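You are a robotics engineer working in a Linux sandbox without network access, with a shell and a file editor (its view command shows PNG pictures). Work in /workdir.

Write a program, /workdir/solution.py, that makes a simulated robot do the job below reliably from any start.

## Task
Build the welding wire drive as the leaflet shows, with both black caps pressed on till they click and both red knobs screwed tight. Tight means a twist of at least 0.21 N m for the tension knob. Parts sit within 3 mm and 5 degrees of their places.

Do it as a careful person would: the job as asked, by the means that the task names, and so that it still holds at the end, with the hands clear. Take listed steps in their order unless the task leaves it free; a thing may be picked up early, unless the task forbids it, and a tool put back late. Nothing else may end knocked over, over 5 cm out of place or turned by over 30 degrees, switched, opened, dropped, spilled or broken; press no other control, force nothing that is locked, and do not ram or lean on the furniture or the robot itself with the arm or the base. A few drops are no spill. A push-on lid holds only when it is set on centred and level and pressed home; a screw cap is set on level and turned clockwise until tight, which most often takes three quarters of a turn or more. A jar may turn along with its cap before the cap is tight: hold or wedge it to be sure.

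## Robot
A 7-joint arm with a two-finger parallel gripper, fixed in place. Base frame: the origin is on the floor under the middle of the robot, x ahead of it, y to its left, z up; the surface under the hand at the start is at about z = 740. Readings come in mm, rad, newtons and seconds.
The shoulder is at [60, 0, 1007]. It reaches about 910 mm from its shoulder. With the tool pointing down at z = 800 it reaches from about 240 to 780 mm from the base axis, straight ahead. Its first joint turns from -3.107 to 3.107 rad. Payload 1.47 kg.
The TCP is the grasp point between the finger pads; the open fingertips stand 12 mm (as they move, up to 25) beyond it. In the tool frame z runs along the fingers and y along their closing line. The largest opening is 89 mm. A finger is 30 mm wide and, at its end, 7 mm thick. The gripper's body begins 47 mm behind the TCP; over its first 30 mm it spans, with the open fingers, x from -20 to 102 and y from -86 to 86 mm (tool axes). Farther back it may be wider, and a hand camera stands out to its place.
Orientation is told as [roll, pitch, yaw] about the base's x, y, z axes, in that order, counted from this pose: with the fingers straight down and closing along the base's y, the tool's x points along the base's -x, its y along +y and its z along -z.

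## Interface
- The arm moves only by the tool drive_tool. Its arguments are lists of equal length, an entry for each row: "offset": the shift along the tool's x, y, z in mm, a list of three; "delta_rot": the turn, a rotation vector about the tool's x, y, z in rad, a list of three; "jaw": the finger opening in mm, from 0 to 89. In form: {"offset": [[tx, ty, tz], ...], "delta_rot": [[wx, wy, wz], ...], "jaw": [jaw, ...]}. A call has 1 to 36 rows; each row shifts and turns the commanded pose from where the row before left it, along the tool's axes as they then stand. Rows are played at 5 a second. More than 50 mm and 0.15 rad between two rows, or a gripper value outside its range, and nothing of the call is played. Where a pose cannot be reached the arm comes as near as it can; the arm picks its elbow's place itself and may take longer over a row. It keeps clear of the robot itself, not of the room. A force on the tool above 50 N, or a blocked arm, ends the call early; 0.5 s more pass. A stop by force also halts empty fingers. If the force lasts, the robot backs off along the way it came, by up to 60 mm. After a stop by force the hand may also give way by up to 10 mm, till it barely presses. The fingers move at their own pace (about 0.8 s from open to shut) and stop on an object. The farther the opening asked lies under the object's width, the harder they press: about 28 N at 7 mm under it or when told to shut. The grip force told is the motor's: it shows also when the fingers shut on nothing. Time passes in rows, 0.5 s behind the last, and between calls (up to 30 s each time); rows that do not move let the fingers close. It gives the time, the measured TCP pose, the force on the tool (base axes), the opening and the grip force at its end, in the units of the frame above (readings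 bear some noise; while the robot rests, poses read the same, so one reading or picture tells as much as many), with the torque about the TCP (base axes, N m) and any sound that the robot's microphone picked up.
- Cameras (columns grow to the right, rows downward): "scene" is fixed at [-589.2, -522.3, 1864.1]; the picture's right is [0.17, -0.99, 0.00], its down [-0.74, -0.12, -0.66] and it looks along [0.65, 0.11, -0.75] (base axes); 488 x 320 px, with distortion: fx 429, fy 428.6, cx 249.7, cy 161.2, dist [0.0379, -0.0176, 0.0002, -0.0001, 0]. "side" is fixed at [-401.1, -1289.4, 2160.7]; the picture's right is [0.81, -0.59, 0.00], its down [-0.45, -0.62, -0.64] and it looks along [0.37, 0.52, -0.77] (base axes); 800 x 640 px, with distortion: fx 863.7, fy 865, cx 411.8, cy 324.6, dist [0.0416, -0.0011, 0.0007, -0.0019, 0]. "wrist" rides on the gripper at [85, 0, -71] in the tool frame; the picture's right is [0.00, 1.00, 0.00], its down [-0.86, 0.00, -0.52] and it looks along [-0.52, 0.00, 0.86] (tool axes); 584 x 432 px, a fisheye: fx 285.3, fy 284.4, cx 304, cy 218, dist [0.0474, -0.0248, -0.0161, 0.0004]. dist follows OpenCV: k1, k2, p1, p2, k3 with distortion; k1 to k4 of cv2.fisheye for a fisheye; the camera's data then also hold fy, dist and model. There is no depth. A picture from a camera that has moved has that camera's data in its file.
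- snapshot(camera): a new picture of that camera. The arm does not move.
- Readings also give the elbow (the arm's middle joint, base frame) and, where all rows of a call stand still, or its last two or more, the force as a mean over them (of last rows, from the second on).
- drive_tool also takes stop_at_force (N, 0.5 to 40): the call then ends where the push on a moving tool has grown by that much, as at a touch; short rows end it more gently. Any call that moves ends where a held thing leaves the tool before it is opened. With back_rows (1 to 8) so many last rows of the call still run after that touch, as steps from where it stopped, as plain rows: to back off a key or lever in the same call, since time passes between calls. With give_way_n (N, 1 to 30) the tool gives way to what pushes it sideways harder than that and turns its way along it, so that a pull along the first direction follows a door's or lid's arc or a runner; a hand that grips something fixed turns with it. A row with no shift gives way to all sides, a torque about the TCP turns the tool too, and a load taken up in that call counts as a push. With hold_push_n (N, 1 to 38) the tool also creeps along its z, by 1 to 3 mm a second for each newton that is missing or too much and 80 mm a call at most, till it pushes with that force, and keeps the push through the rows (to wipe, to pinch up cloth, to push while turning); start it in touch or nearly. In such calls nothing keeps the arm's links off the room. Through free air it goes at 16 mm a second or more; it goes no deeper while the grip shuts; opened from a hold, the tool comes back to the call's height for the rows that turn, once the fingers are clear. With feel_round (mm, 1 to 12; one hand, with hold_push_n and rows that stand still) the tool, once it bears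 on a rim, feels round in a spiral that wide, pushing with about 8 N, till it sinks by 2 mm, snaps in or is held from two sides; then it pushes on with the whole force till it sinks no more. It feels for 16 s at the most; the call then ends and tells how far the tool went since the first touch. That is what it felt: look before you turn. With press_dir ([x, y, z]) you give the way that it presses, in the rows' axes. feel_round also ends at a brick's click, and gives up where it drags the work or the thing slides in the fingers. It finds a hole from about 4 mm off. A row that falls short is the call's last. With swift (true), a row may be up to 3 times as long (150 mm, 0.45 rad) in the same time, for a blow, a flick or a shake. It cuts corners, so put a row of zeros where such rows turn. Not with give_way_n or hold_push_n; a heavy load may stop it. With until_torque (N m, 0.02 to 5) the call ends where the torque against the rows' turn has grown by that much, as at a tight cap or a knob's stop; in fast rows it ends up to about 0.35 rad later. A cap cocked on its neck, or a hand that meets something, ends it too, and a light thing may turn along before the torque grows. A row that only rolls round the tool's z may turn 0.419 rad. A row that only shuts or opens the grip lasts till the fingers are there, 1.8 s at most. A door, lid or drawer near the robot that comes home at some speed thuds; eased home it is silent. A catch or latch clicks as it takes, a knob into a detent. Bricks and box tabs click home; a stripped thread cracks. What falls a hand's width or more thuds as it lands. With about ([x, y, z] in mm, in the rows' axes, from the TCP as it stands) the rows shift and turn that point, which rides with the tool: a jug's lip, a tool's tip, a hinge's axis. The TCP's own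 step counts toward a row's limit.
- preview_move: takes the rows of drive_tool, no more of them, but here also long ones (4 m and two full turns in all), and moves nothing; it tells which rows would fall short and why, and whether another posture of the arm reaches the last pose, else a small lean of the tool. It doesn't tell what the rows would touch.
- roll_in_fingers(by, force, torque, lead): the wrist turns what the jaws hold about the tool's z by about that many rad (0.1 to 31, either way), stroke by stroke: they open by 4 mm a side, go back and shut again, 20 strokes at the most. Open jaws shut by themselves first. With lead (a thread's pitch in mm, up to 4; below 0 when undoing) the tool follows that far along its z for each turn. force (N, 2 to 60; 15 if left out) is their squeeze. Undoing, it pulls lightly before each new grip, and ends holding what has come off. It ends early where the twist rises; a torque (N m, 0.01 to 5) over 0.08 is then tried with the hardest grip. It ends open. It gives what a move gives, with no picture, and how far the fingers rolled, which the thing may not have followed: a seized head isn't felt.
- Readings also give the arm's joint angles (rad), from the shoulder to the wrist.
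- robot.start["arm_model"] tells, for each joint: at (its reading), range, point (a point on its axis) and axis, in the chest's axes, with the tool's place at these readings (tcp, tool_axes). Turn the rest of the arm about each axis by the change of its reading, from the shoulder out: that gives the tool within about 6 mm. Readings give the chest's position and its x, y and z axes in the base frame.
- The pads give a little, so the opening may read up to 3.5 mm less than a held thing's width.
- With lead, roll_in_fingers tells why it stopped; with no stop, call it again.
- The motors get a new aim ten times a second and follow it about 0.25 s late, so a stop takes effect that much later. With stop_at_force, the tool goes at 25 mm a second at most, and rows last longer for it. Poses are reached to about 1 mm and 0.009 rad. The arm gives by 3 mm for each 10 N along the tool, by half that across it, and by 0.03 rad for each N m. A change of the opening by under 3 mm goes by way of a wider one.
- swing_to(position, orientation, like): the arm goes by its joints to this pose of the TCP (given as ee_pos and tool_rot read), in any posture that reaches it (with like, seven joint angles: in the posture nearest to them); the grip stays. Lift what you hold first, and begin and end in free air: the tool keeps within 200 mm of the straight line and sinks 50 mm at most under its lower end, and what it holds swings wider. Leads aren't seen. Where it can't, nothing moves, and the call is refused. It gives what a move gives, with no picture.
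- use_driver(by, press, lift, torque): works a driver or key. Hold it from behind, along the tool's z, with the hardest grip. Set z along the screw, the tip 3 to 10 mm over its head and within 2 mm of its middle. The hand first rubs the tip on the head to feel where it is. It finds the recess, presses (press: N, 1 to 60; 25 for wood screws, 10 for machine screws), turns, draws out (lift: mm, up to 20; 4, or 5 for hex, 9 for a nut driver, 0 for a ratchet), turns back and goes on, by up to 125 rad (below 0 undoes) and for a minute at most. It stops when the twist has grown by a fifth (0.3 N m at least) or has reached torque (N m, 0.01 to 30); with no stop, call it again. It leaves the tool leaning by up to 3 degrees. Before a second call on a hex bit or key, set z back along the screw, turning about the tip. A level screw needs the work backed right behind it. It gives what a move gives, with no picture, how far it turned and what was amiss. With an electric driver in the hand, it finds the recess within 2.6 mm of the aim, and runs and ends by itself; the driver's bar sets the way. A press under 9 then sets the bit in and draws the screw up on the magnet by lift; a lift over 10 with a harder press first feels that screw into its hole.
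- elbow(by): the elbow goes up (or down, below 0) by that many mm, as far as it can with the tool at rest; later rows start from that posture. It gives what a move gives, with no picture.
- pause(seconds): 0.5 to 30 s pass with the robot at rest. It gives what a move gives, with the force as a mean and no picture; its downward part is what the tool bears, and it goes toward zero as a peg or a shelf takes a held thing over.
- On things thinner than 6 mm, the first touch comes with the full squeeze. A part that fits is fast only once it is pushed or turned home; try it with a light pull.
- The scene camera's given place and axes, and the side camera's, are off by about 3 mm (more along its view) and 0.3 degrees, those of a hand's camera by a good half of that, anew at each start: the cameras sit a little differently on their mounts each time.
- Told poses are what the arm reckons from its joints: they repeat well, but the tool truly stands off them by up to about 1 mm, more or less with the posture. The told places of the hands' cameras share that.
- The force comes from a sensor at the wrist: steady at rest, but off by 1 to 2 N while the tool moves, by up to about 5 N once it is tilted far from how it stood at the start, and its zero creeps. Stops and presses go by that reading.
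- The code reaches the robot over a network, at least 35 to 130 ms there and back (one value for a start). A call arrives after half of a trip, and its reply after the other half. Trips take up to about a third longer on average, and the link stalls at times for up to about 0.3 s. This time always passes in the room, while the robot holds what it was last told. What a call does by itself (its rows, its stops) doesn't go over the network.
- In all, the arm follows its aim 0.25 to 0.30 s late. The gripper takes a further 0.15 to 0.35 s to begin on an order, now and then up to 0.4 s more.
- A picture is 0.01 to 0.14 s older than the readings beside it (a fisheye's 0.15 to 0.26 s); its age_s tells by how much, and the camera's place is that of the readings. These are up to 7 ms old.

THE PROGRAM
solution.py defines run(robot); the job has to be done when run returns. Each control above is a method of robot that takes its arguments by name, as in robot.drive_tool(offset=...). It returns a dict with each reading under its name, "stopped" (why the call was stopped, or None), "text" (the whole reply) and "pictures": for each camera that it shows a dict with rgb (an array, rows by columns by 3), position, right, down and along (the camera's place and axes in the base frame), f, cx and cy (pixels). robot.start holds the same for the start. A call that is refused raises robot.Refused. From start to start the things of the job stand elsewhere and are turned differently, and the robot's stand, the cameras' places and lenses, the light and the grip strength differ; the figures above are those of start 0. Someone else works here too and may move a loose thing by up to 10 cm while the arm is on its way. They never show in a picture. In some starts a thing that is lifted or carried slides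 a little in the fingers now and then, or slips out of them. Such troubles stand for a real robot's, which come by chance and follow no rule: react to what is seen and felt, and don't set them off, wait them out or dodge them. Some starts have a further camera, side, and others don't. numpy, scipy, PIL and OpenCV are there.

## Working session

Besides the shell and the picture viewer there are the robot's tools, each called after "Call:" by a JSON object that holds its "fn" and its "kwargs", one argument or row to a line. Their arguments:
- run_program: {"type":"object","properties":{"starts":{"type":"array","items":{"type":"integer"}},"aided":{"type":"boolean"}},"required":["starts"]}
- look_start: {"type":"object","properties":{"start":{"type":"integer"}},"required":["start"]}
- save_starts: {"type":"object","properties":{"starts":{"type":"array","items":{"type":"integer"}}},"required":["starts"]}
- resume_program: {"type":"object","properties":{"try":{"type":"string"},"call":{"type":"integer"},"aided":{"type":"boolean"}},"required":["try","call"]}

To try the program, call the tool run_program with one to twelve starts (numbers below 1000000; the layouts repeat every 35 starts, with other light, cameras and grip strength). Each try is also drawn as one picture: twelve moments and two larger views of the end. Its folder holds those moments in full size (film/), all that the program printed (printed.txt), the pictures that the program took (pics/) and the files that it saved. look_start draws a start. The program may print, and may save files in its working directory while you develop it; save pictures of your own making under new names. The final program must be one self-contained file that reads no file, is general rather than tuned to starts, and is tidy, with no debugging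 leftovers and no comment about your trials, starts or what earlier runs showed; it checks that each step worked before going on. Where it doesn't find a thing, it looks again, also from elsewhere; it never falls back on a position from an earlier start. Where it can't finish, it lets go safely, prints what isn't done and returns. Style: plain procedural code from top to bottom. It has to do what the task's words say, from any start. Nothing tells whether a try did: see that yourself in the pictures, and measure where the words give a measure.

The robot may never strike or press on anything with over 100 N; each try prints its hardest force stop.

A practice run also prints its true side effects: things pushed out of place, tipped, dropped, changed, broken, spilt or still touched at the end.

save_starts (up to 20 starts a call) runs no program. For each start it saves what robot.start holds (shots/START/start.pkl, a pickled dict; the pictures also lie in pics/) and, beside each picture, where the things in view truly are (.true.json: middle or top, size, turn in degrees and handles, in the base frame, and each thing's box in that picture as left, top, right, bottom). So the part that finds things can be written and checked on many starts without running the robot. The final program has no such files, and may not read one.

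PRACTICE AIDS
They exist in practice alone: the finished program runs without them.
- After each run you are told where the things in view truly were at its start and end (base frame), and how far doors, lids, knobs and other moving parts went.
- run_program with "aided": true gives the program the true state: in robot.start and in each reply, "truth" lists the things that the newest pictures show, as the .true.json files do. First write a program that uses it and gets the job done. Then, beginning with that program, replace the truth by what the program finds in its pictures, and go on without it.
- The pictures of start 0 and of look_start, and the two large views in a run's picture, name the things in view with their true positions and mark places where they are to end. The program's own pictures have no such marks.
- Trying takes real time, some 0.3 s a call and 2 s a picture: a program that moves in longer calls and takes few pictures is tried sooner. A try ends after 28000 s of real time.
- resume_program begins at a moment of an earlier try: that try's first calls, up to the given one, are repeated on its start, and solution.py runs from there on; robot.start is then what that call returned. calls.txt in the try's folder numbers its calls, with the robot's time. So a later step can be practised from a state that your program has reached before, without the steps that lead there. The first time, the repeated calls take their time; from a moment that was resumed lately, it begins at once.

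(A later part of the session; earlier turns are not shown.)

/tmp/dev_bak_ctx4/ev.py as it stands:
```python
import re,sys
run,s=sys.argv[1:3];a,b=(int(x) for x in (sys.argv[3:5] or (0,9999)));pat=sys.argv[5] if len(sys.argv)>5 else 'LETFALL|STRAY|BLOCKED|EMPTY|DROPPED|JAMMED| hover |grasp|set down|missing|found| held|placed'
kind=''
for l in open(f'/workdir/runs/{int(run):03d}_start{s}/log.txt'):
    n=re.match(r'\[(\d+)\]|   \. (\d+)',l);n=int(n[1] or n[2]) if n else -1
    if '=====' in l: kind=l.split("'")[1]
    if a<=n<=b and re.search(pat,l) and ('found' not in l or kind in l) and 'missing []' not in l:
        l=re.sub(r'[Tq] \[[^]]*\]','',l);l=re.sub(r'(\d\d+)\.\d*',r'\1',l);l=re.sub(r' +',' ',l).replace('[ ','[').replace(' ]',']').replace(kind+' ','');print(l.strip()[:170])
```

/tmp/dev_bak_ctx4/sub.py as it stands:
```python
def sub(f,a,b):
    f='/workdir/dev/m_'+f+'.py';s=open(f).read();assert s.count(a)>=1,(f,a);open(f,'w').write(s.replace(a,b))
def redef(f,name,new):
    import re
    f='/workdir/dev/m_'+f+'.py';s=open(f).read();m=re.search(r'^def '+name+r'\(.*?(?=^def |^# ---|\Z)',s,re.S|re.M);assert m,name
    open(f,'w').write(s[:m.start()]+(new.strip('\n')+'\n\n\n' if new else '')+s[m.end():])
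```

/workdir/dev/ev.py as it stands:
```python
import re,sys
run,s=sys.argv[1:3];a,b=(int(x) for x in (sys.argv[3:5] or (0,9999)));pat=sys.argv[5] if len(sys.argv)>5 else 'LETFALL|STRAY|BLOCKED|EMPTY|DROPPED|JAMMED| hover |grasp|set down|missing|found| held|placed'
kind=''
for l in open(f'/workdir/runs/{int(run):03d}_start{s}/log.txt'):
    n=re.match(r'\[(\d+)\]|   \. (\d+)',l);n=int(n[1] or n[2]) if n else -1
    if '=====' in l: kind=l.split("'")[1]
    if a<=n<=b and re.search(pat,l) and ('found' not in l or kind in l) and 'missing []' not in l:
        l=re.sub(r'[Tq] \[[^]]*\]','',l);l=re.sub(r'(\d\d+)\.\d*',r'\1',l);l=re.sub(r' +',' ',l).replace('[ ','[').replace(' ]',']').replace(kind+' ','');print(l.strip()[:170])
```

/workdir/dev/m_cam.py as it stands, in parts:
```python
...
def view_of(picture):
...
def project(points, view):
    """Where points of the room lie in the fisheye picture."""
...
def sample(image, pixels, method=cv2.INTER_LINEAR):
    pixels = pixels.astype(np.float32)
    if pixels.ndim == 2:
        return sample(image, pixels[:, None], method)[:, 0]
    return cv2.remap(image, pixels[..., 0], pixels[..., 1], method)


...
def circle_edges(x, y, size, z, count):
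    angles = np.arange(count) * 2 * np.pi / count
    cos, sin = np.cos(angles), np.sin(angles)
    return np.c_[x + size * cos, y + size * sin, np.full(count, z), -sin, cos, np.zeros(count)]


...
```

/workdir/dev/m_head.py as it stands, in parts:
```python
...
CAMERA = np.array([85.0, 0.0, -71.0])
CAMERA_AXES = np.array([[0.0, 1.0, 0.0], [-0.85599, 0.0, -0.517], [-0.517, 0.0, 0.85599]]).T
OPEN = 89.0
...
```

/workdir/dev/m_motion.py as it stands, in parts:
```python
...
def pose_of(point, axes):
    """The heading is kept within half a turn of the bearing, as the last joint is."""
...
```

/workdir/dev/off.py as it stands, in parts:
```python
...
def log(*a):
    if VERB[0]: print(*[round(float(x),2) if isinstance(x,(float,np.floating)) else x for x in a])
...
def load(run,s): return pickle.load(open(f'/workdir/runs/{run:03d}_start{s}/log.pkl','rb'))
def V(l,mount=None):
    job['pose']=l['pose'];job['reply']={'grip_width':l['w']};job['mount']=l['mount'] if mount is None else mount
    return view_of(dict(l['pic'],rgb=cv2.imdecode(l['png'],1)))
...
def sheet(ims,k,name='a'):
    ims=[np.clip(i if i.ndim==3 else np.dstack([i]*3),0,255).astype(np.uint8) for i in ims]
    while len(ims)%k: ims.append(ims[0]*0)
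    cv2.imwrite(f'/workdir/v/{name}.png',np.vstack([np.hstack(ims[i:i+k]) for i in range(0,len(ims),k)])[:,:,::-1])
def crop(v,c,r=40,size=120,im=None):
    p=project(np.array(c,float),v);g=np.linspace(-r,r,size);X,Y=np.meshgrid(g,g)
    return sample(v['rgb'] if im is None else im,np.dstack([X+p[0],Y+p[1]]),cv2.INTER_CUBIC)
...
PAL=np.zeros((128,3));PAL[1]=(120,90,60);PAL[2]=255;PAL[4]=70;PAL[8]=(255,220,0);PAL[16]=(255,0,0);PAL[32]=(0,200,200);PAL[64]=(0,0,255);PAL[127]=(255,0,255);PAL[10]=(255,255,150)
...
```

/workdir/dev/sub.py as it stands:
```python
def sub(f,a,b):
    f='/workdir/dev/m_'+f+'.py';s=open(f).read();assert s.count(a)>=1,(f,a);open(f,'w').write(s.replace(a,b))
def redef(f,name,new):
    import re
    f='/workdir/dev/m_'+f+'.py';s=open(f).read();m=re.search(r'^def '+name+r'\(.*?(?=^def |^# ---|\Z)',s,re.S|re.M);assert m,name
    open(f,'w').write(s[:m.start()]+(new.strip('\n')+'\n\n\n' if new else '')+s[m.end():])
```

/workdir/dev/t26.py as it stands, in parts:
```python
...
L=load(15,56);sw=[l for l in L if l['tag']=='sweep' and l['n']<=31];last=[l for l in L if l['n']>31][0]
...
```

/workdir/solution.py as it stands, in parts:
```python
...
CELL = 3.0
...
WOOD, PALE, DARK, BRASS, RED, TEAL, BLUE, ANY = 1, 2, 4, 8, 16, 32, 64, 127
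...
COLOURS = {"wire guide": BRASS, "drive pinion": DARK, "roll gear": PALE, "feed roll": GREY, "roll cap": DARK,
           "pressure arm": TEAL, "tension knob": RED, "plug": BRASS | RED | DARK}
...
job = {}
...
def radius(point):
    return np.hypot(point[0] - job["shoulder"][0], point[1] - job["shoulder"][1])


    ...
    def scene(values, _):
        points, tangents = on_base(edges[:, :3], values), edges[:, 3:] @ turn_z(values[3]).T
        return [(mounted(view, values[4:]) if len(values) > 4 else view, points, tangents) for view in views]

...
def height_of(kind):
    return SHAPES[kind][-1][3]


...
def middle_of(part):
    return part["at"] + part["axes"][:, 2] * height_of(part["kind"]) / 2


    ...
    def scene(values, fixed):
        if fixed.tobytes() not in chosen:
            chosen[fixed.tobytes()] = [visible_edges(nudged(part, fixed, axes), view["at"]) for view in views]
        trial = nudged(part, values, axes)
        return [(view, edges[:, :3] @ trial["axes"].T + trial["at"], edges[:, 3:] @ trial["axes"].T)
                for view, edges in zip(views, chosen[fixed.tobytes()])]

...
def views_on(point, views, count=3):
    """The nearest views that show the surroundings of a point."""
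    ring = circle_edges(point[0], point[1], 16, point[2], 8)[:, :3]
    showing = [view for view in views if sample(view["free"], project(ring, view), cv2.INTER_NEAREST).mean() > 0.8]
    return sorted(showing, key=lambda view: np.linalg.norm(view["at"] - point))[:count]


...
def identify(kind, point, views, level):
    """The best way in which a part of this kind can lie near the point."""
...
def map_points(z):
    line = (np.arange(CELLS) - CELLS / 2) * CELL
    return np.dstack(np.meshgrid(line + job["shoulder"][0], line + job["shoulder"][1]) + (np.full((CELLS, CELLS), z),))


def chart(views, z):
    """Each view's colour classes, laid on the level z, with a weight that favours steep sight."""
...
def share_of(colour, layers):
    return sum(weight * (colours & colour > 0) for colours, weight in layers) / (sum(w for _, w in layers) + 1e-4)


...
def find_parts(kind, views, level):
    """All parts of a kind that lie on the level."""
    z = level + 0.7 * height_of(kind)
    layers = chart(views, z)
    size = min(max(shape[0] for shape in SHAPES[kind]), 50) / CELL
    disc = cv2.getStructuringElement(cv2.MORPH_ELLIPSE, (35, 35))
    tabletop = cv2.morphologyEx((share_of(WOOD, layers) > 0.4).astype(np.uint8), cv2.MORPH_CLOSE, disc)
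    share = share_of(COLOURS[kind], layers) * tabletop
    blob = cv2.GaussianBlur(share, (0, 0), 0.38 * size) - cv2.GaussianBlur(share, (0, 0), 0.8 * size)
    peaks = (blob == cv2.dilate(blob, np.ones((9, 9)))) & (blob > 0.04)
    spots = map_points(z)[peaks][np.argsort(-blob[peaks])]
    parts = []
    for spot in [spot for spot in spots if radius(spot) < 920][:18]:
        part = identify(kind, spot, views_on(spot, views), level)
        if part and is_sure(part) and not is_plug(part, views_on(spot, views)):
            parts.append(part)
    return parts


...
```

View /workdir/v/a.png

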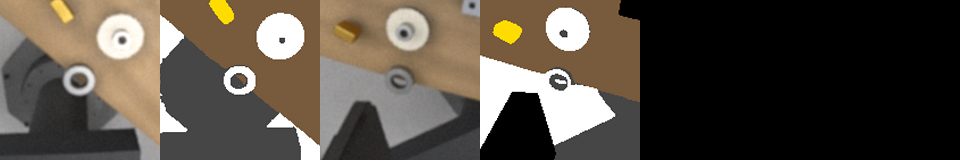

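```bash
cd /workdir; python3 dev/ev.py 15 56 0 215 'found feed| hover feed|missing|STRAY'; grep "found feed" runs/015_start56/log.txt | cut -c1-130; cat >> dev/t26.py <<'E'
kind='feed roll';level=job['table'];c=np.array([79,338,747.])
z = level + 0.7 * height_of(kind);layers = chart(views, z);size = 39.7/CELL
disc = cv2.getStructuringElement(cv2.MORPH_ELLIPSE, (35, 35))
tabletop = cv2.morphologyEx((share_of(WOOD, layers) > 0.4).astype(np.uint8), cv2.MORPH_CLOSE, disc)
share = share_of(COLOURS[kind], layers) * tabletop
blob = cv2.GaussianBlur(share, (0, 0), 0.38 * size) - cv2.GaussianBlur(share, (0, 0), 0.8 * size)
peaks = (blob == cv2.dilate(blob, np.ones((9, 9)))) & (blob > 0.02)
o=np.argsort(-blob[peaks]);spots = map_points(z)[peaks][o]
for i,spot in enumerate(spots):
    if np.linalg.norm(spot-c)<40:
        vs=views_on(spot,views);p=identify(kind,spot,vs,level);print(i,spot,blob[peaks][o][i],p and (middle_of(p),p['axes'][2],p['score'],p['share']))
print([(l['n'],t['centre']) for l in L[:30] for t in l['truth'] if t['name']==kind and t['centre'][1]<450][::3])
E
python3 dev/t26.py | tail -n +2; python3 - <<'E'
import json,glob
print([(t['name'],t['centre']) for f in glob.glob('/workdir/shots/21/pics/*scene.true.json') for t in json.load(open(f)) if t['name']=='feed roll'])
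E
```

```text
[31] missing ['drive pinion']
[123] hover [111 569 747] up [0. -0. 1.] sc 0.97 sh 0.95 TRUE [0.6 -0.3 -0.3] tilt 0
[150] found [111 570 746] up [0. 0. 1.] sc 0.89 sh 0.89 TRUE [0.7 -1.1 0.4] tilt 0
[150] found [78 338 746] up [0. 0. 1.] sc 0.47 sh 0.78 TRUE [1. -0.5 0.3] tilt 0
[152] hover [112 569 747] up [0. -0. 1.] sc 0.99 sh 0.97 TRUE [-0.2 -0.7 -0.3] tilt 0
[179] found [165 548 747] up [-0. 0. 1.] sc 0.79 sh 0.78 TRUE [0.8 -0. 7.6] tilt 25
[179] found [78 338 747] up [0. -0. 1.] sc 0.52 sh 0.76 TRUE [0.8 -0.6 -0.3] tilt 0
[181] hover [165 546 747] up [0. -0. 1.] sc 0.77 sh 0.30 TRUE [0.8 2. 7.5] tilt 25
[197] hover [78 338 747] up [-0. 0. 1.] sc 0.56 sh 0.73 TRUE [0.6 -0.7 -0.4] tilt 0
[31]  found feed roll [111.3 570.4 747. ] up [0. 0. 1.] sc 0.82 sh 0.85 TRUE [ 0.7 -1.4 -0. ] tilt 0
[31]  found feed roll [245.4 678.8 747.1] up [-0.  0.  1.] sc 0.86 sh 0.58 TRUE [-133.4 -109.8   -0.1] tilt 0
[79]  found feed roll [111.4 569.9 746.9] up [0. 0. 1.] sc 0.83 sh 0.96 TRUE [ 0.6 -0.9  0.1] tilt 0
[79]  found feed roll [ 78.5 338.9 747.3] up [-0. -0.  1.] sc 0.49 sh 0.85 TRUE [ 0.5 -0.9 -0.3] tilt 0
[150]  found feed roll [111.3 570.1 746.6] up [0. 0. 1.] sc 0.89 sh 0.89 TRUE [ 0.7 -1.1  0.4] tilt 0
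[150]  found feed roll [ 78.  338.5 746.7] up [0. 0. 1.] sc 0.47 sh 0.78 TRUE [ 1.  -0.5  0.3] tilt 0
[179]  found feed roll [165.2 548.  747.4] up [-0.  0.  1.] sc 0.79 sh 0.78 TRUE [ 0.8 -0.   7.6] tilt 25
[179]  found feed roll [ 78.2 338.6 747.3] up [ 0. -0.  1.] sc 0.52 sh 0.76 TRUE [ 0.8 -0.6 -0.3] tilt 0
29 [ 84.   345.   750.31] 0.16103381 (array([ 78.11, 339.44, 747.15]), array([ 0., -0.,  1.]), np.float64(0.4853655498816789), np.float64(0.7845528455284553))
[(5, [79.0, 338.0, 747.0]), (11, [79.0, 338.0, 747.0]), (17, [79.0, 338.0, 747.0]), (23, [79.0, 338.0, 747.0]), (29, [79.0, 338.0, 747.0]), (39, [79.0, 338.0, 747.0]), (53, [79.0, 338.0, 747.0]), (63, [79.0, 338.0, 747.0]), (69, [79.0, 338.0, 747.0]), (75, [79.0, 338.0, 747.0])]Traceback (most recent call last):
  File "<stdin>", line 2, in <module>
TypeError: string indices must be integers, not 'str'
```

```bash
cd /workdir && cat > /tmp/e.py <<'E'
exec(open('dev/sub.py').read())
sub('see','if radius(spot) < 920][:18]','if radius(spot) < 920][:32]')
E
python3 /tmp/e.py; python3 dev/final.py; cp solution.py dev/final_v1.py
```

```text
lines 1404 unused ['run']
```

Call:
{"fn": "run_program", "kwargs": {
  "starts": [100,101,102,103,104,105,106,107,108,110,111,112]
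}}

```text
start 100: the program ran to its end; ended at 721 s after 222 calls; force stops 0; side effects: none; picture: runs/019_start100/film.png
truly, at the start (base frame, mm): wire drive base middle [588.0, -37.0, 783.0], turned -94.0 degrees; drive pinion middle [677.0, 263.0, 752.0], turned -102.0 degrees; wire guide middle [533.0, 155.0, 757.0], turned 111.0 degrees; roll gear middle [402.0, 165.0, 752.0], turned 32.0 degrees; feed roll middle [387.0, 326.0, 747.0], turned 33.0 degrees; pressure arm middle [434.0, -245.0, 752.0], turned -179.0 degrees; wire guide middle [398.0, 14.0, 757.0], turned 53.0 degrees; roll gear middle [489.0, 406.0, 752.0], turned 79.0 degrees; feed roll middle [509.0, 243.0, 747.0], turned 16.0 degrees; pressure arm middle [427.0, -388.0, 752.0], turned -94.0 degrees; roll cap middle [438.0, -154.0, 748.0], turned 169.0 degrees; tension knob middle [503.0, -309.0, 752.0], turned 179.0 degrees; roll cap middle [635.0, -368.0, 748.0], turned 12.0 degrees; tension knob middle [568.0, -287.0, 752.0], turned 174.0 degrees
truly, at the end (base frame, mm): wire drive base middle [588.0, -37.0, 783.0], turned -94.0 degrees; drive pinion middle [520.0, -20.0, 788.0], turned -127.0 degrees; wire guide middle [570.0, 78.0, 784.0], turned 86.0 degrees; roll gear middle [546.0, 24.0, 788.0], turned 13.0 degrees; feed roll middle [545.0, 24.0, 793.0], turned -44.0 degrees; pressure arm middle [586.0, 21.0, 800.0], turned -94.0 degrees; wire guide middle [563.0, -22.0, 784.0], turned 85.0 degrees; roll gear middle [539.0, -66.0, 788.0], turned 27.0 degrees; feed roll middle [539.0, -65.0, 793.0], turned -7.0 degrees; pressure arm middle [580.0, -69.0, 800.0], turned -95.0 degrees; roll cap middle [546.0, 24.0, 810.0], turned 178.0 degrees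; tension knob middle [577.0, -101.0, 824.0], turned 176.0 degrees; roll cap middle [539.0, -66.0, 810.0], turned 36.0 degrees; tension knob middle [589.0, 53.0, 824.0], turned -175.0 degrees; leaflet middle [864.0, 26.0, 873.0], turned -103.0 degrees
The wire drive is built: caps clicked, knobs tight.

start 101: the program ran to its end; ended at 780 s after 244 calls; force stops 0; side effects: none; picture: runs/019_start101/film.png
truly, at the start (base frame, mm): wire drive base middle [457.0, 475.0, 783.0], turned -46.0 degrees; drive pinion middle [244.0, 799.0, 752.0], turned -45.0 degrees; wire guide middle [212.0, 474.0, 757.0], turned -154.0 degrees; roll gear middle [254.0, 393.0, 752.0], turned 91.0 degrees; feed roll middle [6.0, 644.0, 747.0], turned -115.0 degrees; pressure arm middle [756.0, 305.0, 752.0], turned 74.0 degrees; wire guide middle [134.0, 488.0, 757.0], turned -53.0 degrees; roll gear middle [162.0, 689.0, 752.0], turned 43.0 degrees; feed roll middle [99.0, 622.0, 747.0], turned 16.0 degrees; pressure arm middle [742.0, 171.0, 752.0], turned -59.0 degrees; roll cap middle [544.0, 294.0, 748.0], turned -107.0 degrees; tension knob middle [563.0, 159.0, 752.0], turned -175.0 degrees; roll cap middle [443.0, 264.0, 748.0], turned 122.0 degrees; tension knob middle [512.0, 198.0, 752.0], turned 125.0 degrees; leaflet middle [591.0, 650.0, 873.0], turned -46.0 degrees
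truly, at the end (base frame, mm): wire drive base middle [457.0, 475.0, 783.0], turned -46.0 degrees; drive pinion middle [399.0, 436.0, 788.0], turned -70.0 degrees; wire guide middle [359.0, 538.0, 784.0], turned 135.0 degrees; roll gear middle [383.0, 484.0, 788.0], turned 113.0 degrees; feed roll middle [445.0, 419.0, 793.0], turned -148.0 degrees; pressure arm middle [475.0, 448.0, 800.0], turned 135.0 degrees; wire guide middle [429.0, 466.0, 784.0], turned -46.0 degrees; roll gear middle [446.0, 419.0, 788.0], turned 25.0 degrees; feed roll middle [383.0, 484.0, 793.0], turned -45.0 degrees; pressure arm middle [412.0, 513.0, 800.0], turned 134.0 degrees; roll cap middle [446.0, 419.0, 810.0], turned -31.0 degrees; tension knob middle [390.0, 535.0, 824.0], turned -162.0 degrees; roll cap middle [383.0, 484.0, 810.0], turned 143.0 degrees; tension knob middle [498.0, 425.0, 824.0], turned 122.0 degrees; leaflet middle [591.0, 650.0, 873.0], turned -46.0 degrees
The wire drive is built: caps clicked, knobs tight.

start 102: the program ran to its end; ended at 851 s after 304 calls; force stops 0; side effects: none; picture: runs/019_start102/film.png
truly, at the start (base frame, mm): wire drive base middle [377.0, 386.0, 783.0], turned 145.0 degrees; drive pinion middle [130.0, 375.0, 752.0], turned 147.0 degrees; wire guide middle [-8.0, 506.0, 757.0], turned -144.0 degrees; roll gear middle [323.0, 740.0, 752.0], turned 103.0 degrees; feed roll middle [208.0, 257.0, 747.0], turned -27.0 degrees; pressure arm middle [497.0, 155.0, 752.0], turned -20.0 degrees; wire guide middle [111.0, 450.0, 757.0], turned 80.0 degrees; roll gear middle [37.0, 712.0, 752.0], turned 138.0 degrees; feed roll middle [151.0, 523.0, 747.0], turned 82.0 degrees; pressure arm middle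 [699.0, 277.0, 752.0], turned -166.0 degrees; roll cap middle [618.0, 318.0, 748.0], turned 35.0 degrees; tension knob middle [618.0, 228.0, 752.0], turned 25.0 degrees; roll cap middle [393.0, 133.0, 748.0], turned 168.0 degrees; tension knob middle [322.0, 187.0, 752.0], turned 17.0 degrees; leaflet middle [558.0, 571.0, 873.0], turned -46.0 degrees
truly, at the end (base frame, mm): wire drive base middle [377.0, 386.0, 783.0], turned 145.0 degrees; drive pinion middle [427.0, 434.0, 788.0], turned 118.0 degrees; wire guide middle [402.0, 400.0, 784.0], turned 147.0 degrees; roll gear middle [323.0, 740.0, 752.0], turned 103.0 degrees; feed roll middle [208.0, 257.0, 747.0], turned -27.0 degrees; pressure arm middle [497.0, 155.0, 752.0], turned -20.0 degrees; wire guide middle [485.0, 342.0, 784.0], turned -35.0 degrees; roll gear middle [37.0, 712.0, 752.0], turned 138.0 degrees; feed roll middle [151.0, 523.0, 747.0], turned 82.0 degrees; pressure arm middle [699.0, 277.0, 752.0], turned -166.0 degrees; roll cap middle [618.0, 318.0, 748.0], turned 35.0 degrees; tension knob middle [618.0, 228.0, 752.0], turned 25.0 degrees; roll cap middle [393.0, 133.0, 748.0], turned 168.0 degrees; tension knob middle [322.0, 187.0, 752.0], turned 17.0 degrees; leaflet middle [558.0, 571.0, 873.0], turned -46.0 degrees
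Not fitted: roll gear, roll gear, feed roll, feed roll, roll cap, roll cap, pressure arm, pressure arm, tension knob, tension knob

start 103: the program ran to its end; ended at 766 s after 251 calls; force stops 0; side effects: none; picture: runs/019_start103/film.png
truly, at the start (base frame, mm): wire drive base middle [650.0, 65.0, 783.0], turned -94.0 degrees; drive pinion middle [494.0, 367.0, 752.0], turned -56.0 degrees; wire guide middle [432.0, 424.0, 757.0], turned 33.0 degrees; roll gear middle [474.0, 143.0, 752.0], turned -144.0 degrees; feed roll middle [402.0, 242.0, 747.0], turned -59.0 degrees; pressure arm middle [578.0, -253.0, 752.0], turned 64.0 degrees; wire guide middle [482.0, 281.0, 757.0], turned -20.0 degrees; roll gear middle [770.0, 508.0, 752.0], turned 153.0 degrees; feed roll middle [554.0, 256.0, 747.0], turned 25.0 degrees; pressure arm middle [459.0, -41.0, 752.0], turned 48.0 degrees; roll cap middle [592.0, -134.0, 748.0], turned -90.0 degrees; tension knob middle [743.0, -251.0, 752.0], turned 146.0 degrees; roll cap middle [447.0, -293.0, 748.0], turned -66.0 degrees; tension knob middle [466.0, -182.0, 752.0], turned -114.0 degrees
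truly, at the end (base frame, mm): wire drive base middle [650.0, 65.0, 783.0], turned -94.0 degrees; drive pinion middle [583.0, 82.0, 788.0], turned -87.0 degrees; wire guide middle [625.0, 79.0, 784.0], turned -94.0 degrees; roll gear middle [607.0, 126.0, 788.0], turned -121.0 degrees; feed roll middle [601.0, 35.0, 793.0], turned -76.0 degrees; pressure arm middle [643.0, 33.0, 800.0], turned -94.0 degrees; wire guide middle [631.0, 179.0, 784.0], turned -94.0 degrees; roll gear middle [602.0, 35.0, 788.0], turned 122.0 degrees; feed roll middle [606.0, 126.0, 793.0], turned -63.0 degrees; pressure arm middle [649.0, 123.0, 800.0], turned 86.0 degrees; roll cap middle [607.0, 126.0, 810.0], turned -19.0 degrees; tension knob middle [640.0, 1.0, 824.0], turned 142.0 degrees; roll cap middle [602.0, 36.0, 810.0], turned -26.0 degrees; tension knob middle [650.0, 155.0, 824.0], turned -102.0 degrees
The wire drive is built: caps clicked, knobs tight.

start 104: the program ran to its end; ended at 1406 s after 519 calls; force stops 0; side effects: none; picture: runs/019_start104/film.png
truly, at the start (base frame, mm): wire drive base middle [368.0, -354.0, 783.0], turned -137.0 degrees; drive pinion middle [279.0, -216.0, 752.0], turned -162.0 degrees; wire guide middle [580.0, -299.0, 757.0], turned -38.0 degrees; roll gear middle [604.0, -37.0, 752.0], turned -119.0 degrees; feed roll middle [685.0, -207.0, 747.0], turned -179.0 degrees; pressure arm middle [215.0, -267.0, 752.0], turned -66.0 degrees; wire guide middle [347.0, -158.0, 757.0], turned -94.0 degrees; roll gear middle [509.0, -104.0, 752.0], turned -101.0 degrees; feed roll middle [398.0, -43.0, 747.0], turned -108.0 degrees; pressure arm middle [216.0, -536.0, 752.0], turned 160.0 degrees;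 roll cap middle [128.0, -629.0, 748.0], turned 158.0 degrees; tension knob middle [153.0, -402.0, 752.0], turned 51.0 degrees; roll cap middle [56.0, -482.0, 748.0], turned 24.0 degrees; tension knob middle [196.0, -715.0, 752.0], turned 129.0 degrees; leaflet middle [675.0, -462.0, 873.0], turned -144.0 degrees
truly, at the end (base frame, mm): wire drive base middle [368.0, -354.0, 783.0], turned -137.0 degrees; drive pinion middle [330.0, -295.0, 788.0], turned -165.0 degrees; wire guide middle [359.0, -326.0, 784.0], turned -136.0 degrees; roll gear middle [312.0, -342.0, 788.0], turned -128.0 degrees; feed roll middle [378.0, -280.0, 793.0], turned 124.0 degrees; pressure arm middle [406.0, -310.0, 800.0], turned 43.0 degrees; wire guide middle [432.0, -258.0, 784.0], turned -136.0 degrees; roll gear middle [378.0, -280.0, 788.0], turned -130.0 degrees; feed roll middle [312.0, -342.0, 793.0], turned -128.0 degrees; pressure arm middle [340.0, -372.0, 800.0], turned 44.0 degrees; roll cap middle [378.0, -280.0, 810.0], turned -154.0 degrees; tension knob middle [317.0, -394.0, 824.0], turned 46.0 degrees; roll cap middle [312.0, -342.0, 810.0], turned 35.0 degrees; tension knob middle [429.0, -288.0, 824.0], turned 146.0 degrees; leaflet middle [675.0, -462.0, 873.0], turned -144.0 degrees
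The wire drive is built: caps clicked, knobs tight.

start 105: the program ran to its end; ended at 762 s after 239 calls; force stops 0; side effects: none; picture: runs/019_start105/film.png
truly, at the start (base frame, mm): wire drive base middle [305.0, -475.0, 783.0], turned 43.0 degrees; drive pinion middle [412.0, -235.0, 752.0], turned 31.0 degrees; wire guide middle [493.0, -396.0, 757.0], turned -10.0 degrees; roll gear middle [295.0, -260.0, 752.0], turned -72.0 degrees; feed roll middle [415.0, -108.0, 747.0], turned 59.0 degrees; pressure arm middle [210.0, -310.0, 752.0], turned 136.0 degrees; wire guide middle [580.0, -194.0, 757.0], turned 29.0 degrees; roll gear middle [327.0, -168.0, 752.0], turned 47.0 degrees; feed roll middle [570.0, -333.0, 747.0], turned -129.0 degrees; pressure arm middle [25.0, -667.0, 752.0], turned 55.0 degrees; roll cap middle [152.0, -604.0, 748.0], turned -85.0 degrees; tension knob middle [58.0, -739.0, 752.0], turned 74.0 degrees; roll cap middle [81.0, -471.0, 748.0], turned -106.0 degrees; tension knob middle [34.0, -539.0, 752.0], turned 44.0 degrees
truly, at the end (base frame, mm): wire drive base middle [305.0, -475.0, 783.0], turned 43.0 degrees; drive pinion middle [343.0, -533.0, 788.0], turned 4.0 degrees; wire guide middle [314.0, -502.0, 784.0], turned 43.0 degrees; roll gear middle [361.0, -486.0, 788.0], turned -111.0 degrees; feed roll middle [296.0, -548.0, 793.0], turned 9.0 degrees; pressure arm middle [267.0, -518.0, 800.0], turned 43.0 degrees; wire guide middle [240.0, -570.0, 784.0], turned 43.0 degrees; roll gear middle [295.0, -548.0, 788.0], turned 2.0 degrees; feed roll middle [361.0, -486.0, 793.0], turned -134.0 degrees; pressure arm middle [333.0, -456.0, 800.0], turned 42.0 degrees; roll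 cap middle [361.0, -486.0, 810.0], turned -47.0 degrees; tension knob middle [243.0, -540.0, 824.0], turned 98.0 degrees; roll cap middle [295.0, -548.0, 810.0], turned -85.0 degrees; tension knob middle [356.0, -435.0, 824.0], turned 56.0 degrees; leaflet middle [477.0, -682.0, 873.0], turned -143.0 degrees
The wire drive is built: caps clicked, knobs tight.

start 106: the program ran to its end; ended at 704 s after 230 calls; force stops 0; side effects: none; picture: runs/019_start106/film.png
truly, at the start (base frame, mm): wire drive base middle [429.0, 482.0, 783.0], turned -44.0 degrees; drive pinion middle [365.0, 704.0, 752.0], turned 39.0 degrees; wire guide middle [222.0, 453.0, 757.0], turned -82.0 degrees; roll gear middle [339.0, 353.0, 752.0], turned -49.0 degrees; feed roll middle [133.0, 603.0, 747.0], turned 153.0 degrees; pressure arm middle [684.0, 269.0, 752.0], turned 62.0 degrees; wire guide middle [440.0, 270.0, 757.0], turned -23.0 degrees; roll gear middle [121.0, 706.0, 752.0], turned -160.0 degrees; feed roll middle [45.0, 639.0, 747.0], turned -46.0 degrees; pressure arm middle [500.0, 133.0, 752.0], turned -12.0 degrees; roll cap middle [383.0, 229.0, 748.0], turned 89.0 degrees; tension knob middle [596.0, 365.0, 752.0], turned 135.0 degrees; roll cap middle [668.0, 112.0, 748.0], turned -64.0 degrees; tension knob middle [634.0, 324.0, 752.0], turned 124.0 degrees
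truly, at the end (base frame, mm): wire drive base middle [429.0, 482.0, 783.0], turned -44.0 degrees; drive pinion middle [373.0, 441.0, 788.0], turned 11.0 degrees; wire guide middle [402.0, 471.0, 784.0], turned -44.0 degrees; roll gear middle [420.0, 425.0, 788.0], turned -97.0 degrees; feed roll middle [355.0, 488.0, 793.0], turned 103.0 degrees; pressure arm middle [449.0, 455.0, 800.0], turned 136.0 degrees; wire guide middle [330.0, 540.0, 784.0], turned -44.0 degrees; roll gear middle [355.0, 488.0, 788.0], turned -156.0 degrees; feed roll middle [420.0, 425.0, 793.0], turned -72.0 degrees; pressure arm middle [384.0, 518.0, 800.0], turned 136.0 degrees; roll cap middle [420.0, 426.0, 810.0], turned 103.0 degrees; tension knob middle [361.0, 540.0, 824.0], turned 137.0 degrees; roll cap middle [355.0, 488.0, 810.0], turned -15.0 degrees; tension knob middle [472.0, 433.0, 824.0], turned 119.0 degrees; leaflet middle [643.0, 604.0, 873.0], turned -42.0 degrees
The wire drive is built: caps clicked, knobs tight.

start 107: the program ran to its end; ended at 816 s after 252 calls; force stops 0; side effects: none; picture: runs/019_start107/film.png
truly, at the start (base frame, mm): wire drive base middle [450.0, -451.0, 783.0], turned -131.0 degrees; drive pinion middle [598.0, -126.0, 752.0], turned 172.0 degrees; wire guide middle [497.0, -240.0, 757.0], turned -48.0 degrees; roll gear middle [735.0, -99.0, 752.0], turned 171.0 degrees; feed roll middle [418.0, -226.0, 747.0], turned 88.0 degrees; pressure arm middle [289.0, -373.0, 752.0], turned -110.0 degrees; wire guide middle [549.0, -181.0, 757.0], turned -92.0 degrees; roll gear middle [644.0, 2.0, 752.0], turned 76.0 degrees; feed roll middle [653.0, -399.0, 747.0], turned -133.0 degrees; pressure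 arm middle [164.0, -696.0, 752.0], turned 96.0 degrees; roll cap middle [170.0, -586.0, 748.0], turned 102.0 degrees; tension knob middle [81.0, -645.0, 752.0], turned 51.0 degrees; roll cap middle [263.0, -659.0, 748.0], turned -4.0 degrees; tension knob middle [101.0, -570.0, 752.0], turned 154.0 degrees
truly, at the end (base frame, mm): wire drive base middle [450.0, -451.0, 783.0], turned -131.0 degrees; drive pinion middle [406.0, -396.0, 788.0], turned 136.0 degrees; wire guide middle [438.0, -425.0, 784.0], turned -131.0 degrees; roll gear middle [393.0, -445.0, 788.0], turned 98.0 degrees; feed roll middle [394.0, -445.0, 793.0], turned 101.0 degrees; pressure arm middle [424.0, -472.0, 800.0], turned -132.0 degrees; wire guide middle [504.0, -350.0, 784.0], turned -131.0 degrees; roll gear middle [453.0, -378.0, 788.0], turned 76.0 degrees; feed roll middle [452.0, -377.0, 793.0], turned 157.0 degrees; pressure arm middle [483.0, -405.0, 800.0], turned 49.0 degrees; roll cap middle [453.0, -377.0, 810.0], turned 138.0 degrees; tension knob middle [505.0, -380.0, 824.0], turned 74.0 degrees; roll cap middle [393.0, -445.0, 810.0], turned 16.0 degrees; tension knob middle [403.0, -496.0, 824.0], turned 161.0 degrees
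The wire drive is built: caps clicked, knobs tight.

start 108: the program ran to its end; ended at 1235 s after 456 calls; force stops 0; side effects: none; picture: runs/019_start108/film.png
truly, at the start (base frame, mm): wire drive base middle [564.0, 256.0, 783.0], turned 136.0 degrees; drive pinion middle [196.0, 483.0, 752.0], turned -164.0 degrees; wire guide middle [293.0, 312.0, 757.0], turned -125.0 degrees; roll gear middle [250.0, 386.0, 752.0], turned -145.0 degrees; feed roll middle [412.0, 174.0, 747.0], turned 60.0 degrees; pressure arm middle [597.0, 7.0, 752.0], turned -45.0 degrees; wire guide middle [577.0, 567.0, 757.0], turned 60.0 degrees; roll gear middle [318.0, 535.0, 752.0], turned -50.0 degrees; feed roll middle [416.0, 544.0, 747.0], turned 72.0 degrees; pressure arm middle [763.0, 81.0, 752.0], turned -151.0 degrees; roll cap middle [780.0, -35.0, 748.0], turned 180.0 degrees; tension knob middle [659.0, 99.0, 752.0], turned -8.0 degrees; roll cap middle [738.0, -83.0, 748.0], turned 116.0 degrees; tension knob middle [682.0, -36.0, 752.0], turned -177.0 degrees
truly, at the end (base frame, mm): wire drive base middle [564.0, 256.0, 783.0], turned 136.0 degrees; drive pinion middle [621.0, 296.0, 788.0], turned 151.0 degrees; wire guide middle [591.0, 265.0, 784.0], turned -44.0 degrees; roll gear middle [638.0, 248.0, 788.0], turned 165.0 degrees; feed roll middle [637.0, 248.0, 793.0], turned 66.0 degrees; pressure arm middle [545.0, 282.0, 800.0], turned -44.0 degrees; wire guide middle [662.0, 195.0, 784.0], turned -44.0 degrees; roll gear middle [574.0, 312.0, 788.0], turned -109.0 degrees; feed roll middle [573.0, 312.0, 793.0], turned 75.0 degrees; pressure arm middle [609.0, 220.0, 800.0], turned 136.0 degrees; roll cap middle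 [574.0, 312.0, 810.0], turned -138.0 degrees; tension knob middle [632.0, 197.0, 824.0], turned -10.0 degrees; roll cap middle [638.0, 248.0, 811.0], turned 146.0 degrees; tension knob middle [522.0, 305.0, 824.0], turned -132.0 degrees; leaflet middle [770.0, 409.0, 873.0], turned -51.0 degrees
The wire drive is built: caps clicked, knobs tight.

start 110: the program ran to its end; ended at 763 s after 247 calls; force stops 0; side effects: none; picture: runs/019_start110/film.png
truly, at the start (base frame, mm): wire drive base middle [469.0, 244.0, 783.0], turned -33.0 degrees; drive pinion middle [396.0, 460.0, 752.0], turned 120.0 degrees; wire guide middle [84.0, 581.0, 757.0], turned -161.0 degrees; roll gear middle [252.0, 438.0, 752.0], turned -63.0 degrees; feed roll middle [191.0, 719.0, 747.0], turned -105.0 degrees; pressure arm middle [587.0, 44.0, 752.0], turned -131.0 degrees; wire guide middle [121.0, 510.0, 757.0], turned 60.0 degrees; roll gear middle [162.0, 392.0, 752.0], turned -106.0 degrees; feed roll middle [272.0, 686.0, 747.0], turned 114.0 degrees; pressure arm middle [676.0, -53.0, 752.0], turned 100.0 degrees; roll cap middle [700.0, 158.0, 748.0], turned 91.0 degrees; tension knob middle [810.0, 290.0, 752.0], turned 64.0 degrees; roll cap middle [608.0, 382.0, 748.0], turned 140.0 degrees; tension knob middle [636.0, 116.0, 752.0], turned 134.0 degrees; leaflet middle [609.0, 619.0, 873.0], turned -40.0 degrees
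truly, at the end (base frame, mm): wire drive base middle [469.0, 244.0, 783.0], turned -33.0 degrees; drive pinion middle [422.0, 194.0, 788.0], turned 95.0 degrees; wire guide middle [361.0, 283.0, 784.0], turned 147.0 degrees; roll gear middle [471.0, 188.0, 788.0], turned -121.0 degrees; feed roll middle [395.0, 236.0, 793.0], turned -161.0 degrees; pressure arm middle [418.0, 271.0, 800.0], turned 147.0 degrees; wire guide middle [445.0, 229.0, 784.0], turned -33.0 degrees; roll gear middle [396.0, 236.0, 788.0], turned -161.0 degrees; feed roll middle [472.0, 188.0, 793.0], turned 24.0 degrees; pressure arm middle [494.0, 222.0, 800.0], turned 147.0 degrees; roll cap middle [471.0, 188.0, 810.0], turned 102.0 degrees; tension knob middle [521.0, 205.0, 824.0], turned 43.0 degrees; roll cap middle [396.0, 236.0, 810.0], turned 155.0 degrees; tension knob middle [391.0, 288.0, 824.0], turned 153.0 degrees
The wire drive is built: caps clicked, knobs tight.

start 111: the program ran to its end; ended at 853 s after 279 calls; force stops 0; side effects: none; picture: runs/019_start111/film.png
truly, at the start (base frame, mm): wire drive base middle [586.0, -115.0, 783.0], turned -78.0 degrees; drive pinion middle [408.0, 233.0, 752.0], turned -133.0 degrees; wire guide middle [560.0, 233.0, 757.0], turned 18.0 degrees; roll gear middle [496.0, 137.0, 752.0], turned -58.0 degrees; feed roll middle [509.0, 321.0, 747.0], turned -150.0 degrees; pressure arm middle [520.0, -469.0, 752.0], turned 96.0 degrees; wire guide middle [690.0, 185.0, 757.0], turned -67.0 degrees; roll gear middle [744.0, 98.0, 752.0], turned 110.0 degrees; feed roll middle [416.0, 102.0, 747.0], turned -7.0 degrees; pressure arm middle [626.0, -336.0, 752.0], turned -64.0 degrees; roll cap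 middle [635.0, -437.0, 748.0], turned 86.0 degrees; tension knob middle [394.0, -153.0, 752.0], turned -36.0 degrees; roll cap middle [386.0, -448.0, 748.0], turned 141.0 degrees; tension knob middle [462.0, -317.0, 752.0], turned 47.0 degrees
truly, at the end (base frame, mm): wire drive base middle [586.0, -115.0, 783.0], turned -78.0 degrees; drive pinion middle [516.0, -117.0, 788.0], turned 179.0 degrees; wire guide middle [558.0, -108.0, 784.0], turned -78.0 degrees; roll gear middle [548.0, -156.0, 788.0], turned -108.0 degrees; feed roll middle [548.0, -156.0, 793.0], turned 42.0 degrees; pressure arm middle [588.0, -148.0, 800.0], turned 102.0 degrees; wire guide middle [536.0, -10.0, 784.0], turned -78.0 degrees; roll gear middle [528.0, -68.0, 788.0], turned 81.0 degrees; feed roll middle [528.0, -68.0, 793.0], turned -26.0 degrees; pressure arm middle [568.0, -60.0, 800.0], turned -78.0 degrees; roll cap middle [547.0, -156.0, 810.0], turned 106.0 degrees; tension knob middle [562.0, -28.0, 824.0], turned -28.0 degrees; roll cap middle [528.0, -68.0, 810.0], turned -174.0 degrees; tension knob middle [594.0, -179.0, 824.0], turned 47.0 degrees; leaflet middle [852.0, -192.0, 873.0], turned -84.0 degrees
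The wire drive is built: caps clicked, knobs tight.

start 112: the program ran to its end; ended at 842 s after 265 calls; force stops 0; side effects: none; picture: runs/019_start112/film.png
truly, at the start (base frame, mm): wire drive base middle [581.0, -78.0, 783.0], turned -88.0 degrees; drive pinion middle [652.0, 123.0, 752.0], turned -6.0 degrees; wire guide middle [421.0, -28.0, 757.0], turned 175.0 degrees; roll gear middle [393.0, 150.0, 752.0], turned -6.0 degrees; feed roll middle [466.0, 377.0, 747.0], turned -36.0 degrees; pressure arm middle [528.0, -481.0, 752.0], turned 127.0 degrees; wire guide middle [462.0, 272.0, 757.0], turned -20.0 degrees; roll gear middle [661.0, 366.0, 752.0], turned -76.0 degrees; feed roll middle [501.0, 135.0, 747.0], turned 14.0 degrees; pressure arm middle [443.0, -333.0, 752.0], turned 173.0 degrees; roll cap middle [399.0, -100.0, 748.0], turned -146.0 degrees; tension knob middle [415.0, -202.0, 752.0], turned -50.0 degrees; roll cap middle [739.0, -343.0, 748.0], turned -85.0 degrees; tension knob middle [528.0, -330.0, 752.0], turned 105.0 degrees
truly, at the end (base frame, mm): wire drive base middle [581.0, -78.0, 783.0], turned -88.0 degrees; drive pinion middle [512.0, -68.0, 788.0], turned -26.0 degrees; wire guide middle [551.0, 33.0, 784.0], turned 92.0 degrees; roll gear middle [532.0, -22.0, 788.0], turned -33.0 degrees; feed roll middle [532.0, -22.0, 793.0], turned -93.0 degrees; pressure arm middle [573.0, -21.0, 800.0], turned 92.0 degrees; wire guide middle [555.0, -66.0, 784.0], turned -88.0 degrees; roll gear middle [535.0, -111.0, 788.0], turned -148.0 degrees; feed roll middle [535.0, -111.0, 793.0], turned 12.0 degrees; pressure arm middle [576.0, -110.0, 800.0], turned 92.0 degrees; roll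 cap middle [532.0, -22.0, 810.0], turned -131.0 degrees; tension knob middle [577.0, -142.0, 824.0], turned -60.0 degrees; roll cap middle [535.0, -112.0, 810.0], turned -70.0 degrees; tension knob middle [572.0, 11.0, 824.0], turned 117.0 degrees; leaflet middle [853.0, -81.0, 873.0], turned -103.0 degrees
The wire drive is built: caps clicked, knobs tight.
```

```bash
cd /workdir; ls runs/019_start102/pics | head -8; ls runs/019_start102/pics | wc -l; cat runs/019_start102/pics/$(ls runs/019_start102/pics | grep wrist.json | sed -n 2p); head -5 runs/019_start102/calls.txt; ls runs/019_start102
```

```text
000_scene.json
000_scene.png
000_side.json
000_side.png
000_wrist.json
000_wrist.png
006_wrist.json
006_wrist.png
262
{"position": [471.2, 293.0, 1127.3], "right": [0.5796, -0.8149, 0.0013], "down": [-0.7518, -0.5341, 0.3867], "along": [-0.3143, -0.2251, -0.9222], "f": 285.3, "cx": 304.0, "cy": 218.0, "fy": 284.4, "dist": [0.0474, -0.0248, -0.0161, 0.0004], "model": "fisheye", "age_s": 0.204}1 0.8 s drive_tool
2 4.5 s swing_to
3 5.5 s drive_tool
4 6.4 s swing_to
5 6.5 s snapshot
calls.txt
film
film.png
pics
printed.txt
solution.py
```

```bash
cd /workdir && cat >> dev/off.py <<'E'

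def nums(run,s): return sorted(int(os.path.basename(f).split('_')[0]) for f in glob.glob(f'/workdir/runs/{run:03d}_start{s}/pics/*_wrist.json'))[1:]
def U(run,s,n,w=OPEN):
    f=f'/workdir/runs/{run:03d}_start{s}/pics/{n:03d}_wrist';p=json.load(open(f+'.json'));p['rgb']=cv2.imread(f+'.png')[:,:,::-1]
    hand=np.array([p['right'],p['down'],p['along']]).T@CAMERA_AXES.T
    job['pose']=pose_of(np.array(p['position'])-hand@CAMERA,hand);job['reply']={'grip_width':w}
    return dict(view_of(p),n=n)
def story(run,s):
    out=[];last=None
    for n in nums(run,s):
        p=json.load(open(f'/workdir/runs/{run:03d}_start{s}/pics/{n:03d}_wrist.json'));hand=np.array([p['right'],p['down'],p['along']]).T@CAMERA_AXES.T;t=np.array(p['position'])-hand@CAMERA
        k='S' if t[2]>1000 else 'A' if t[2]>885 else 'h'
        if k=='h': out.append('%d(%d,%d,%d)'%(n,*t))
        elif k!=last: out.append(f'{n}{k}')
        last=k
    print(s,*out)
E
cat > dev/t27.py <<'E'
exec(open('/workdir/dev/off.py').read());exec(open('/workdir/dev/m_task.py').read())
for s in (102,104,108): story(19,s)
views=[U(19,102,n) for n in nums(19,102)[:16]];views=[v for v in views if v['pose'][2]>1000];ims=[]
for c in np.array([[323,740,752.],[37,712,752]]):
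    vs=views_on(c,views);p=identify('roll gear',c,vs,740);print(len(vs),p and (p['score'],p['share'],middle_of(p)))
    for v in (vs+vs+vs)[:3]: ims+=[crop(v,c,50,160),crop(v,c,50,160,PAL[v['colours']].astype(np.float32))]
sheet(ims,6)
E
python3 dev/t27.py
```

```text
102 6S 20A 30(-7,508,826) 32(-8,509,826) 44S 63(20,510,826) 70A 79(403,401,848) 82(107,450,825) 89A 94(487,344,852) 97(393,132,817) 100(397,128,811) 102(387,129,818) 106S 124(129,373,817) 127S 150A 160S 177A 186(130,374,819) 192(427,431,878) 197(427,432,854) 200S 223(316,721,818) 226S 250A 259S 277A 286S 300A 309S 332A
104 6S 31A 41(577,-302,826) 48A 55(356,-322,854) 57(343,-157,827) 65A 73(428,-256,854) 75(280,-215,818) 82(330,-295,879) 88(330,-295,854) 90(511,-103,819) 97(378,-280,879) 103(379,-280,855) 105(606,-36,818) 116S 144(549,-148,819) 150(312,-341,878) 157(312,-342,854) 159(687,-207,807) 166(377,-280,868) 171(379,-280,854) 174(399,-43,808) 180(313,-342,868) 186(313,-342,854) 188(58,-482,809) 195(379,-281,869) 215(378,-280,871) 218S 241A 251(408,-286,869) 260S 282A 291(129,-629,808) 299(378,-280,867) 311(379,-280,873) 314S 336A 346S 368A 377S 398A 408(406,-311,851) 418(475,-159,809) 422(498,-148,808) 424(468,-158,809) 427(497,-148,808) 431S 453A 462(485,-153,808) 475(576,-66,808) 481(313,-341,868) 492(313,-342,873) 494(217,-267,821) 501(407,-310,881) 506(407,-310,868) 508(217,-536,821) 514(341,-372,881) 520(340,-372,867) 524(196,-704,818) 535(187,-637,815) 541(430,-289,875) 552A 554(155,-402,815) 560(319,-394,876) 570A
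108 6S 25A 35(298,307,826) 42A 49(595,268,854) 53(538,535,793) 69(495,511,828) 76A 82(667,197,854) 84(195,482,819) 95S 120(196,486,819) 128(622,293,879) 133(622,294,856) 135(250,384,818) 147S 166(348,380,818) 172(638,246,878) 179(636,246,854) 181(318,533,819) 187(573,309,878) 193(573,309,854) 195(411,172,809) 202(638,246,868) 209(637,246,851) 211(415,543,809) 217(574,309,867) 225(570,313,848) 228(739,-85,809) 234(638,247,869) 241(638,247,873) 244S 263(768,-37,811) 273S 297(764,-38,810) 311(728,-121,810) 319(573,309,870) 329(573,309,872) 331(764,79,821) 337(609,217,881) 343(609,218,869) 345(597,6,821) 354S 371(595,6,821) 377(545,279,882) 392S 410(383,320,821) 416(545,280,882) 422(545,279,869) 424(660,97,816) 430(632,195,876) 440A 442(682,-37,816) 452S 474(598,51,795) 487(587,3,816) 493(521,302,876) 503A
3 (np.float64(0.3832363579179116), np.float64(0.7232250300842359), array([322.66, 738.21, 752.79]))
2 (np.float64(0.37515860707740023), np.float64(0.5705882352941176), array([ 43.67, 702.55, 768.47]))
```

View /workdir/v/a.png

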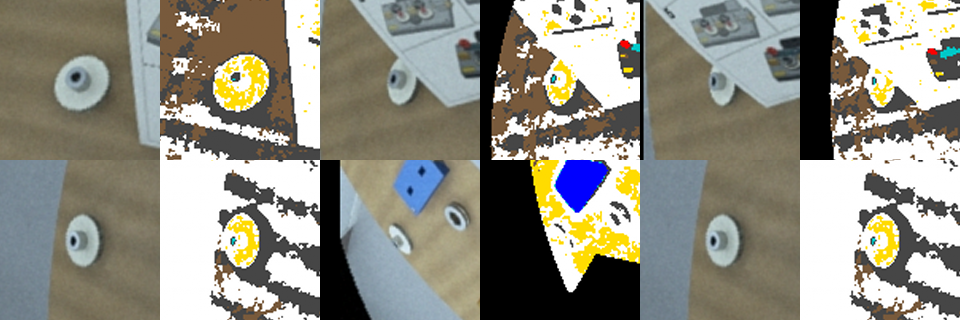

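```bash
cd /workdir && cat > dev/t28.py <<'E'
exec(open('/workdir/dev/off.py').read())
def lg(px):
    r,g,b=np.log(np.median(px,axis=0)+6);return np.array([r-g,b-g,g])
R=[]
for d in sorted(glob.glob('/workdir/runs/01[0-5]_*')):
    L=pickle.load(open(d+'/log.pkl','rb'))
    if 'tag' not in L[0]: continue
    sw=[l for l in L if l['tag']=='sweep' and l['n']<=40]
    if not sw: continue
    views=[V(l) for l in sw]
    T=[t for l in sw for t in (l['truth'] or []) if t['name']=='roll gear'];c=np.array(min(T,key=lambda t:radius(t['centre']))['centre'],float)
    v=views_on(c,views)[0]
    w=lg(sample(v['rgb'],project(circle_edges(c[0],c[1],42,740,40)[:,:3],v)));g=lg(sample(v['rgb'],project(circle_edges(c[0],c[1],20,750,40)[:,:3],v)))
    R.append(np.r_[w,g-w])
R=np.array(R);print(len(R));print(np.percentile(R,[0,10,50,90,100],axis=0))
views=[U(19,102,n) for n in nums(19,102)[:7]];ims=[]
for n in nums(19,102)[:7]+[44,46,48,50]:
    try: v=U(19,102,n)
    except: continue
    print(n,np.array(job['wood']),end=' ')
    if n in (6,10,14): ims+=[cv2.resize(v['rgb'],(292,216)),cv2.resize(PAL[v['colours']],(292,216))]
c=np.array([323,740,752.]);v=views_on(c,views)[0]
print(lg(sample(v['rgb'],project(circle_edges(c[0],c[1],42,740,40)[:,:3],v))),lg(sample(v['rgb'],project(circle_edges(c[0],c[1],20,750,40)[:,:3],v))))
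sheet(ims[::2]+ims[1::2],len(ims)//2)
E
python3 dev/t28.py
```

```text
40
[[ 0.11 -0.34  4.76 -0.22  0.14  0.38]
 [ 0.13 -0.29  4.81 -0.18  0.18  0.43]
 [ 0.17 -0.26  5.01 -0.16  0.2   0.48]
 [ 0.22 -0.23  5.08 -0.14  0.24  0.55]
 [ 0.23 -0.21  5.16 -0.13  0.27  0.59]]
6 [ 0.2  -0.31  4.64] 8 [ 0.2  -0.31  4.64] 10 [ 0.2  -0.31  4.64] 13 [ 0.2  -0.31  4.64] 15 [ 0.2  -0.31  4.64] 17 [ 0.2  -0.31  4.64] 20 [ 0.2  -0.31  4.64] 44 [ 0.2  -0.31  4.64] 46 [ 0.2  -0.31  4.64] 48 [ 0.2  -0.31  4.64] [ 0.04 -0.17  4.81] [-0.08 -0.    5.27]
```

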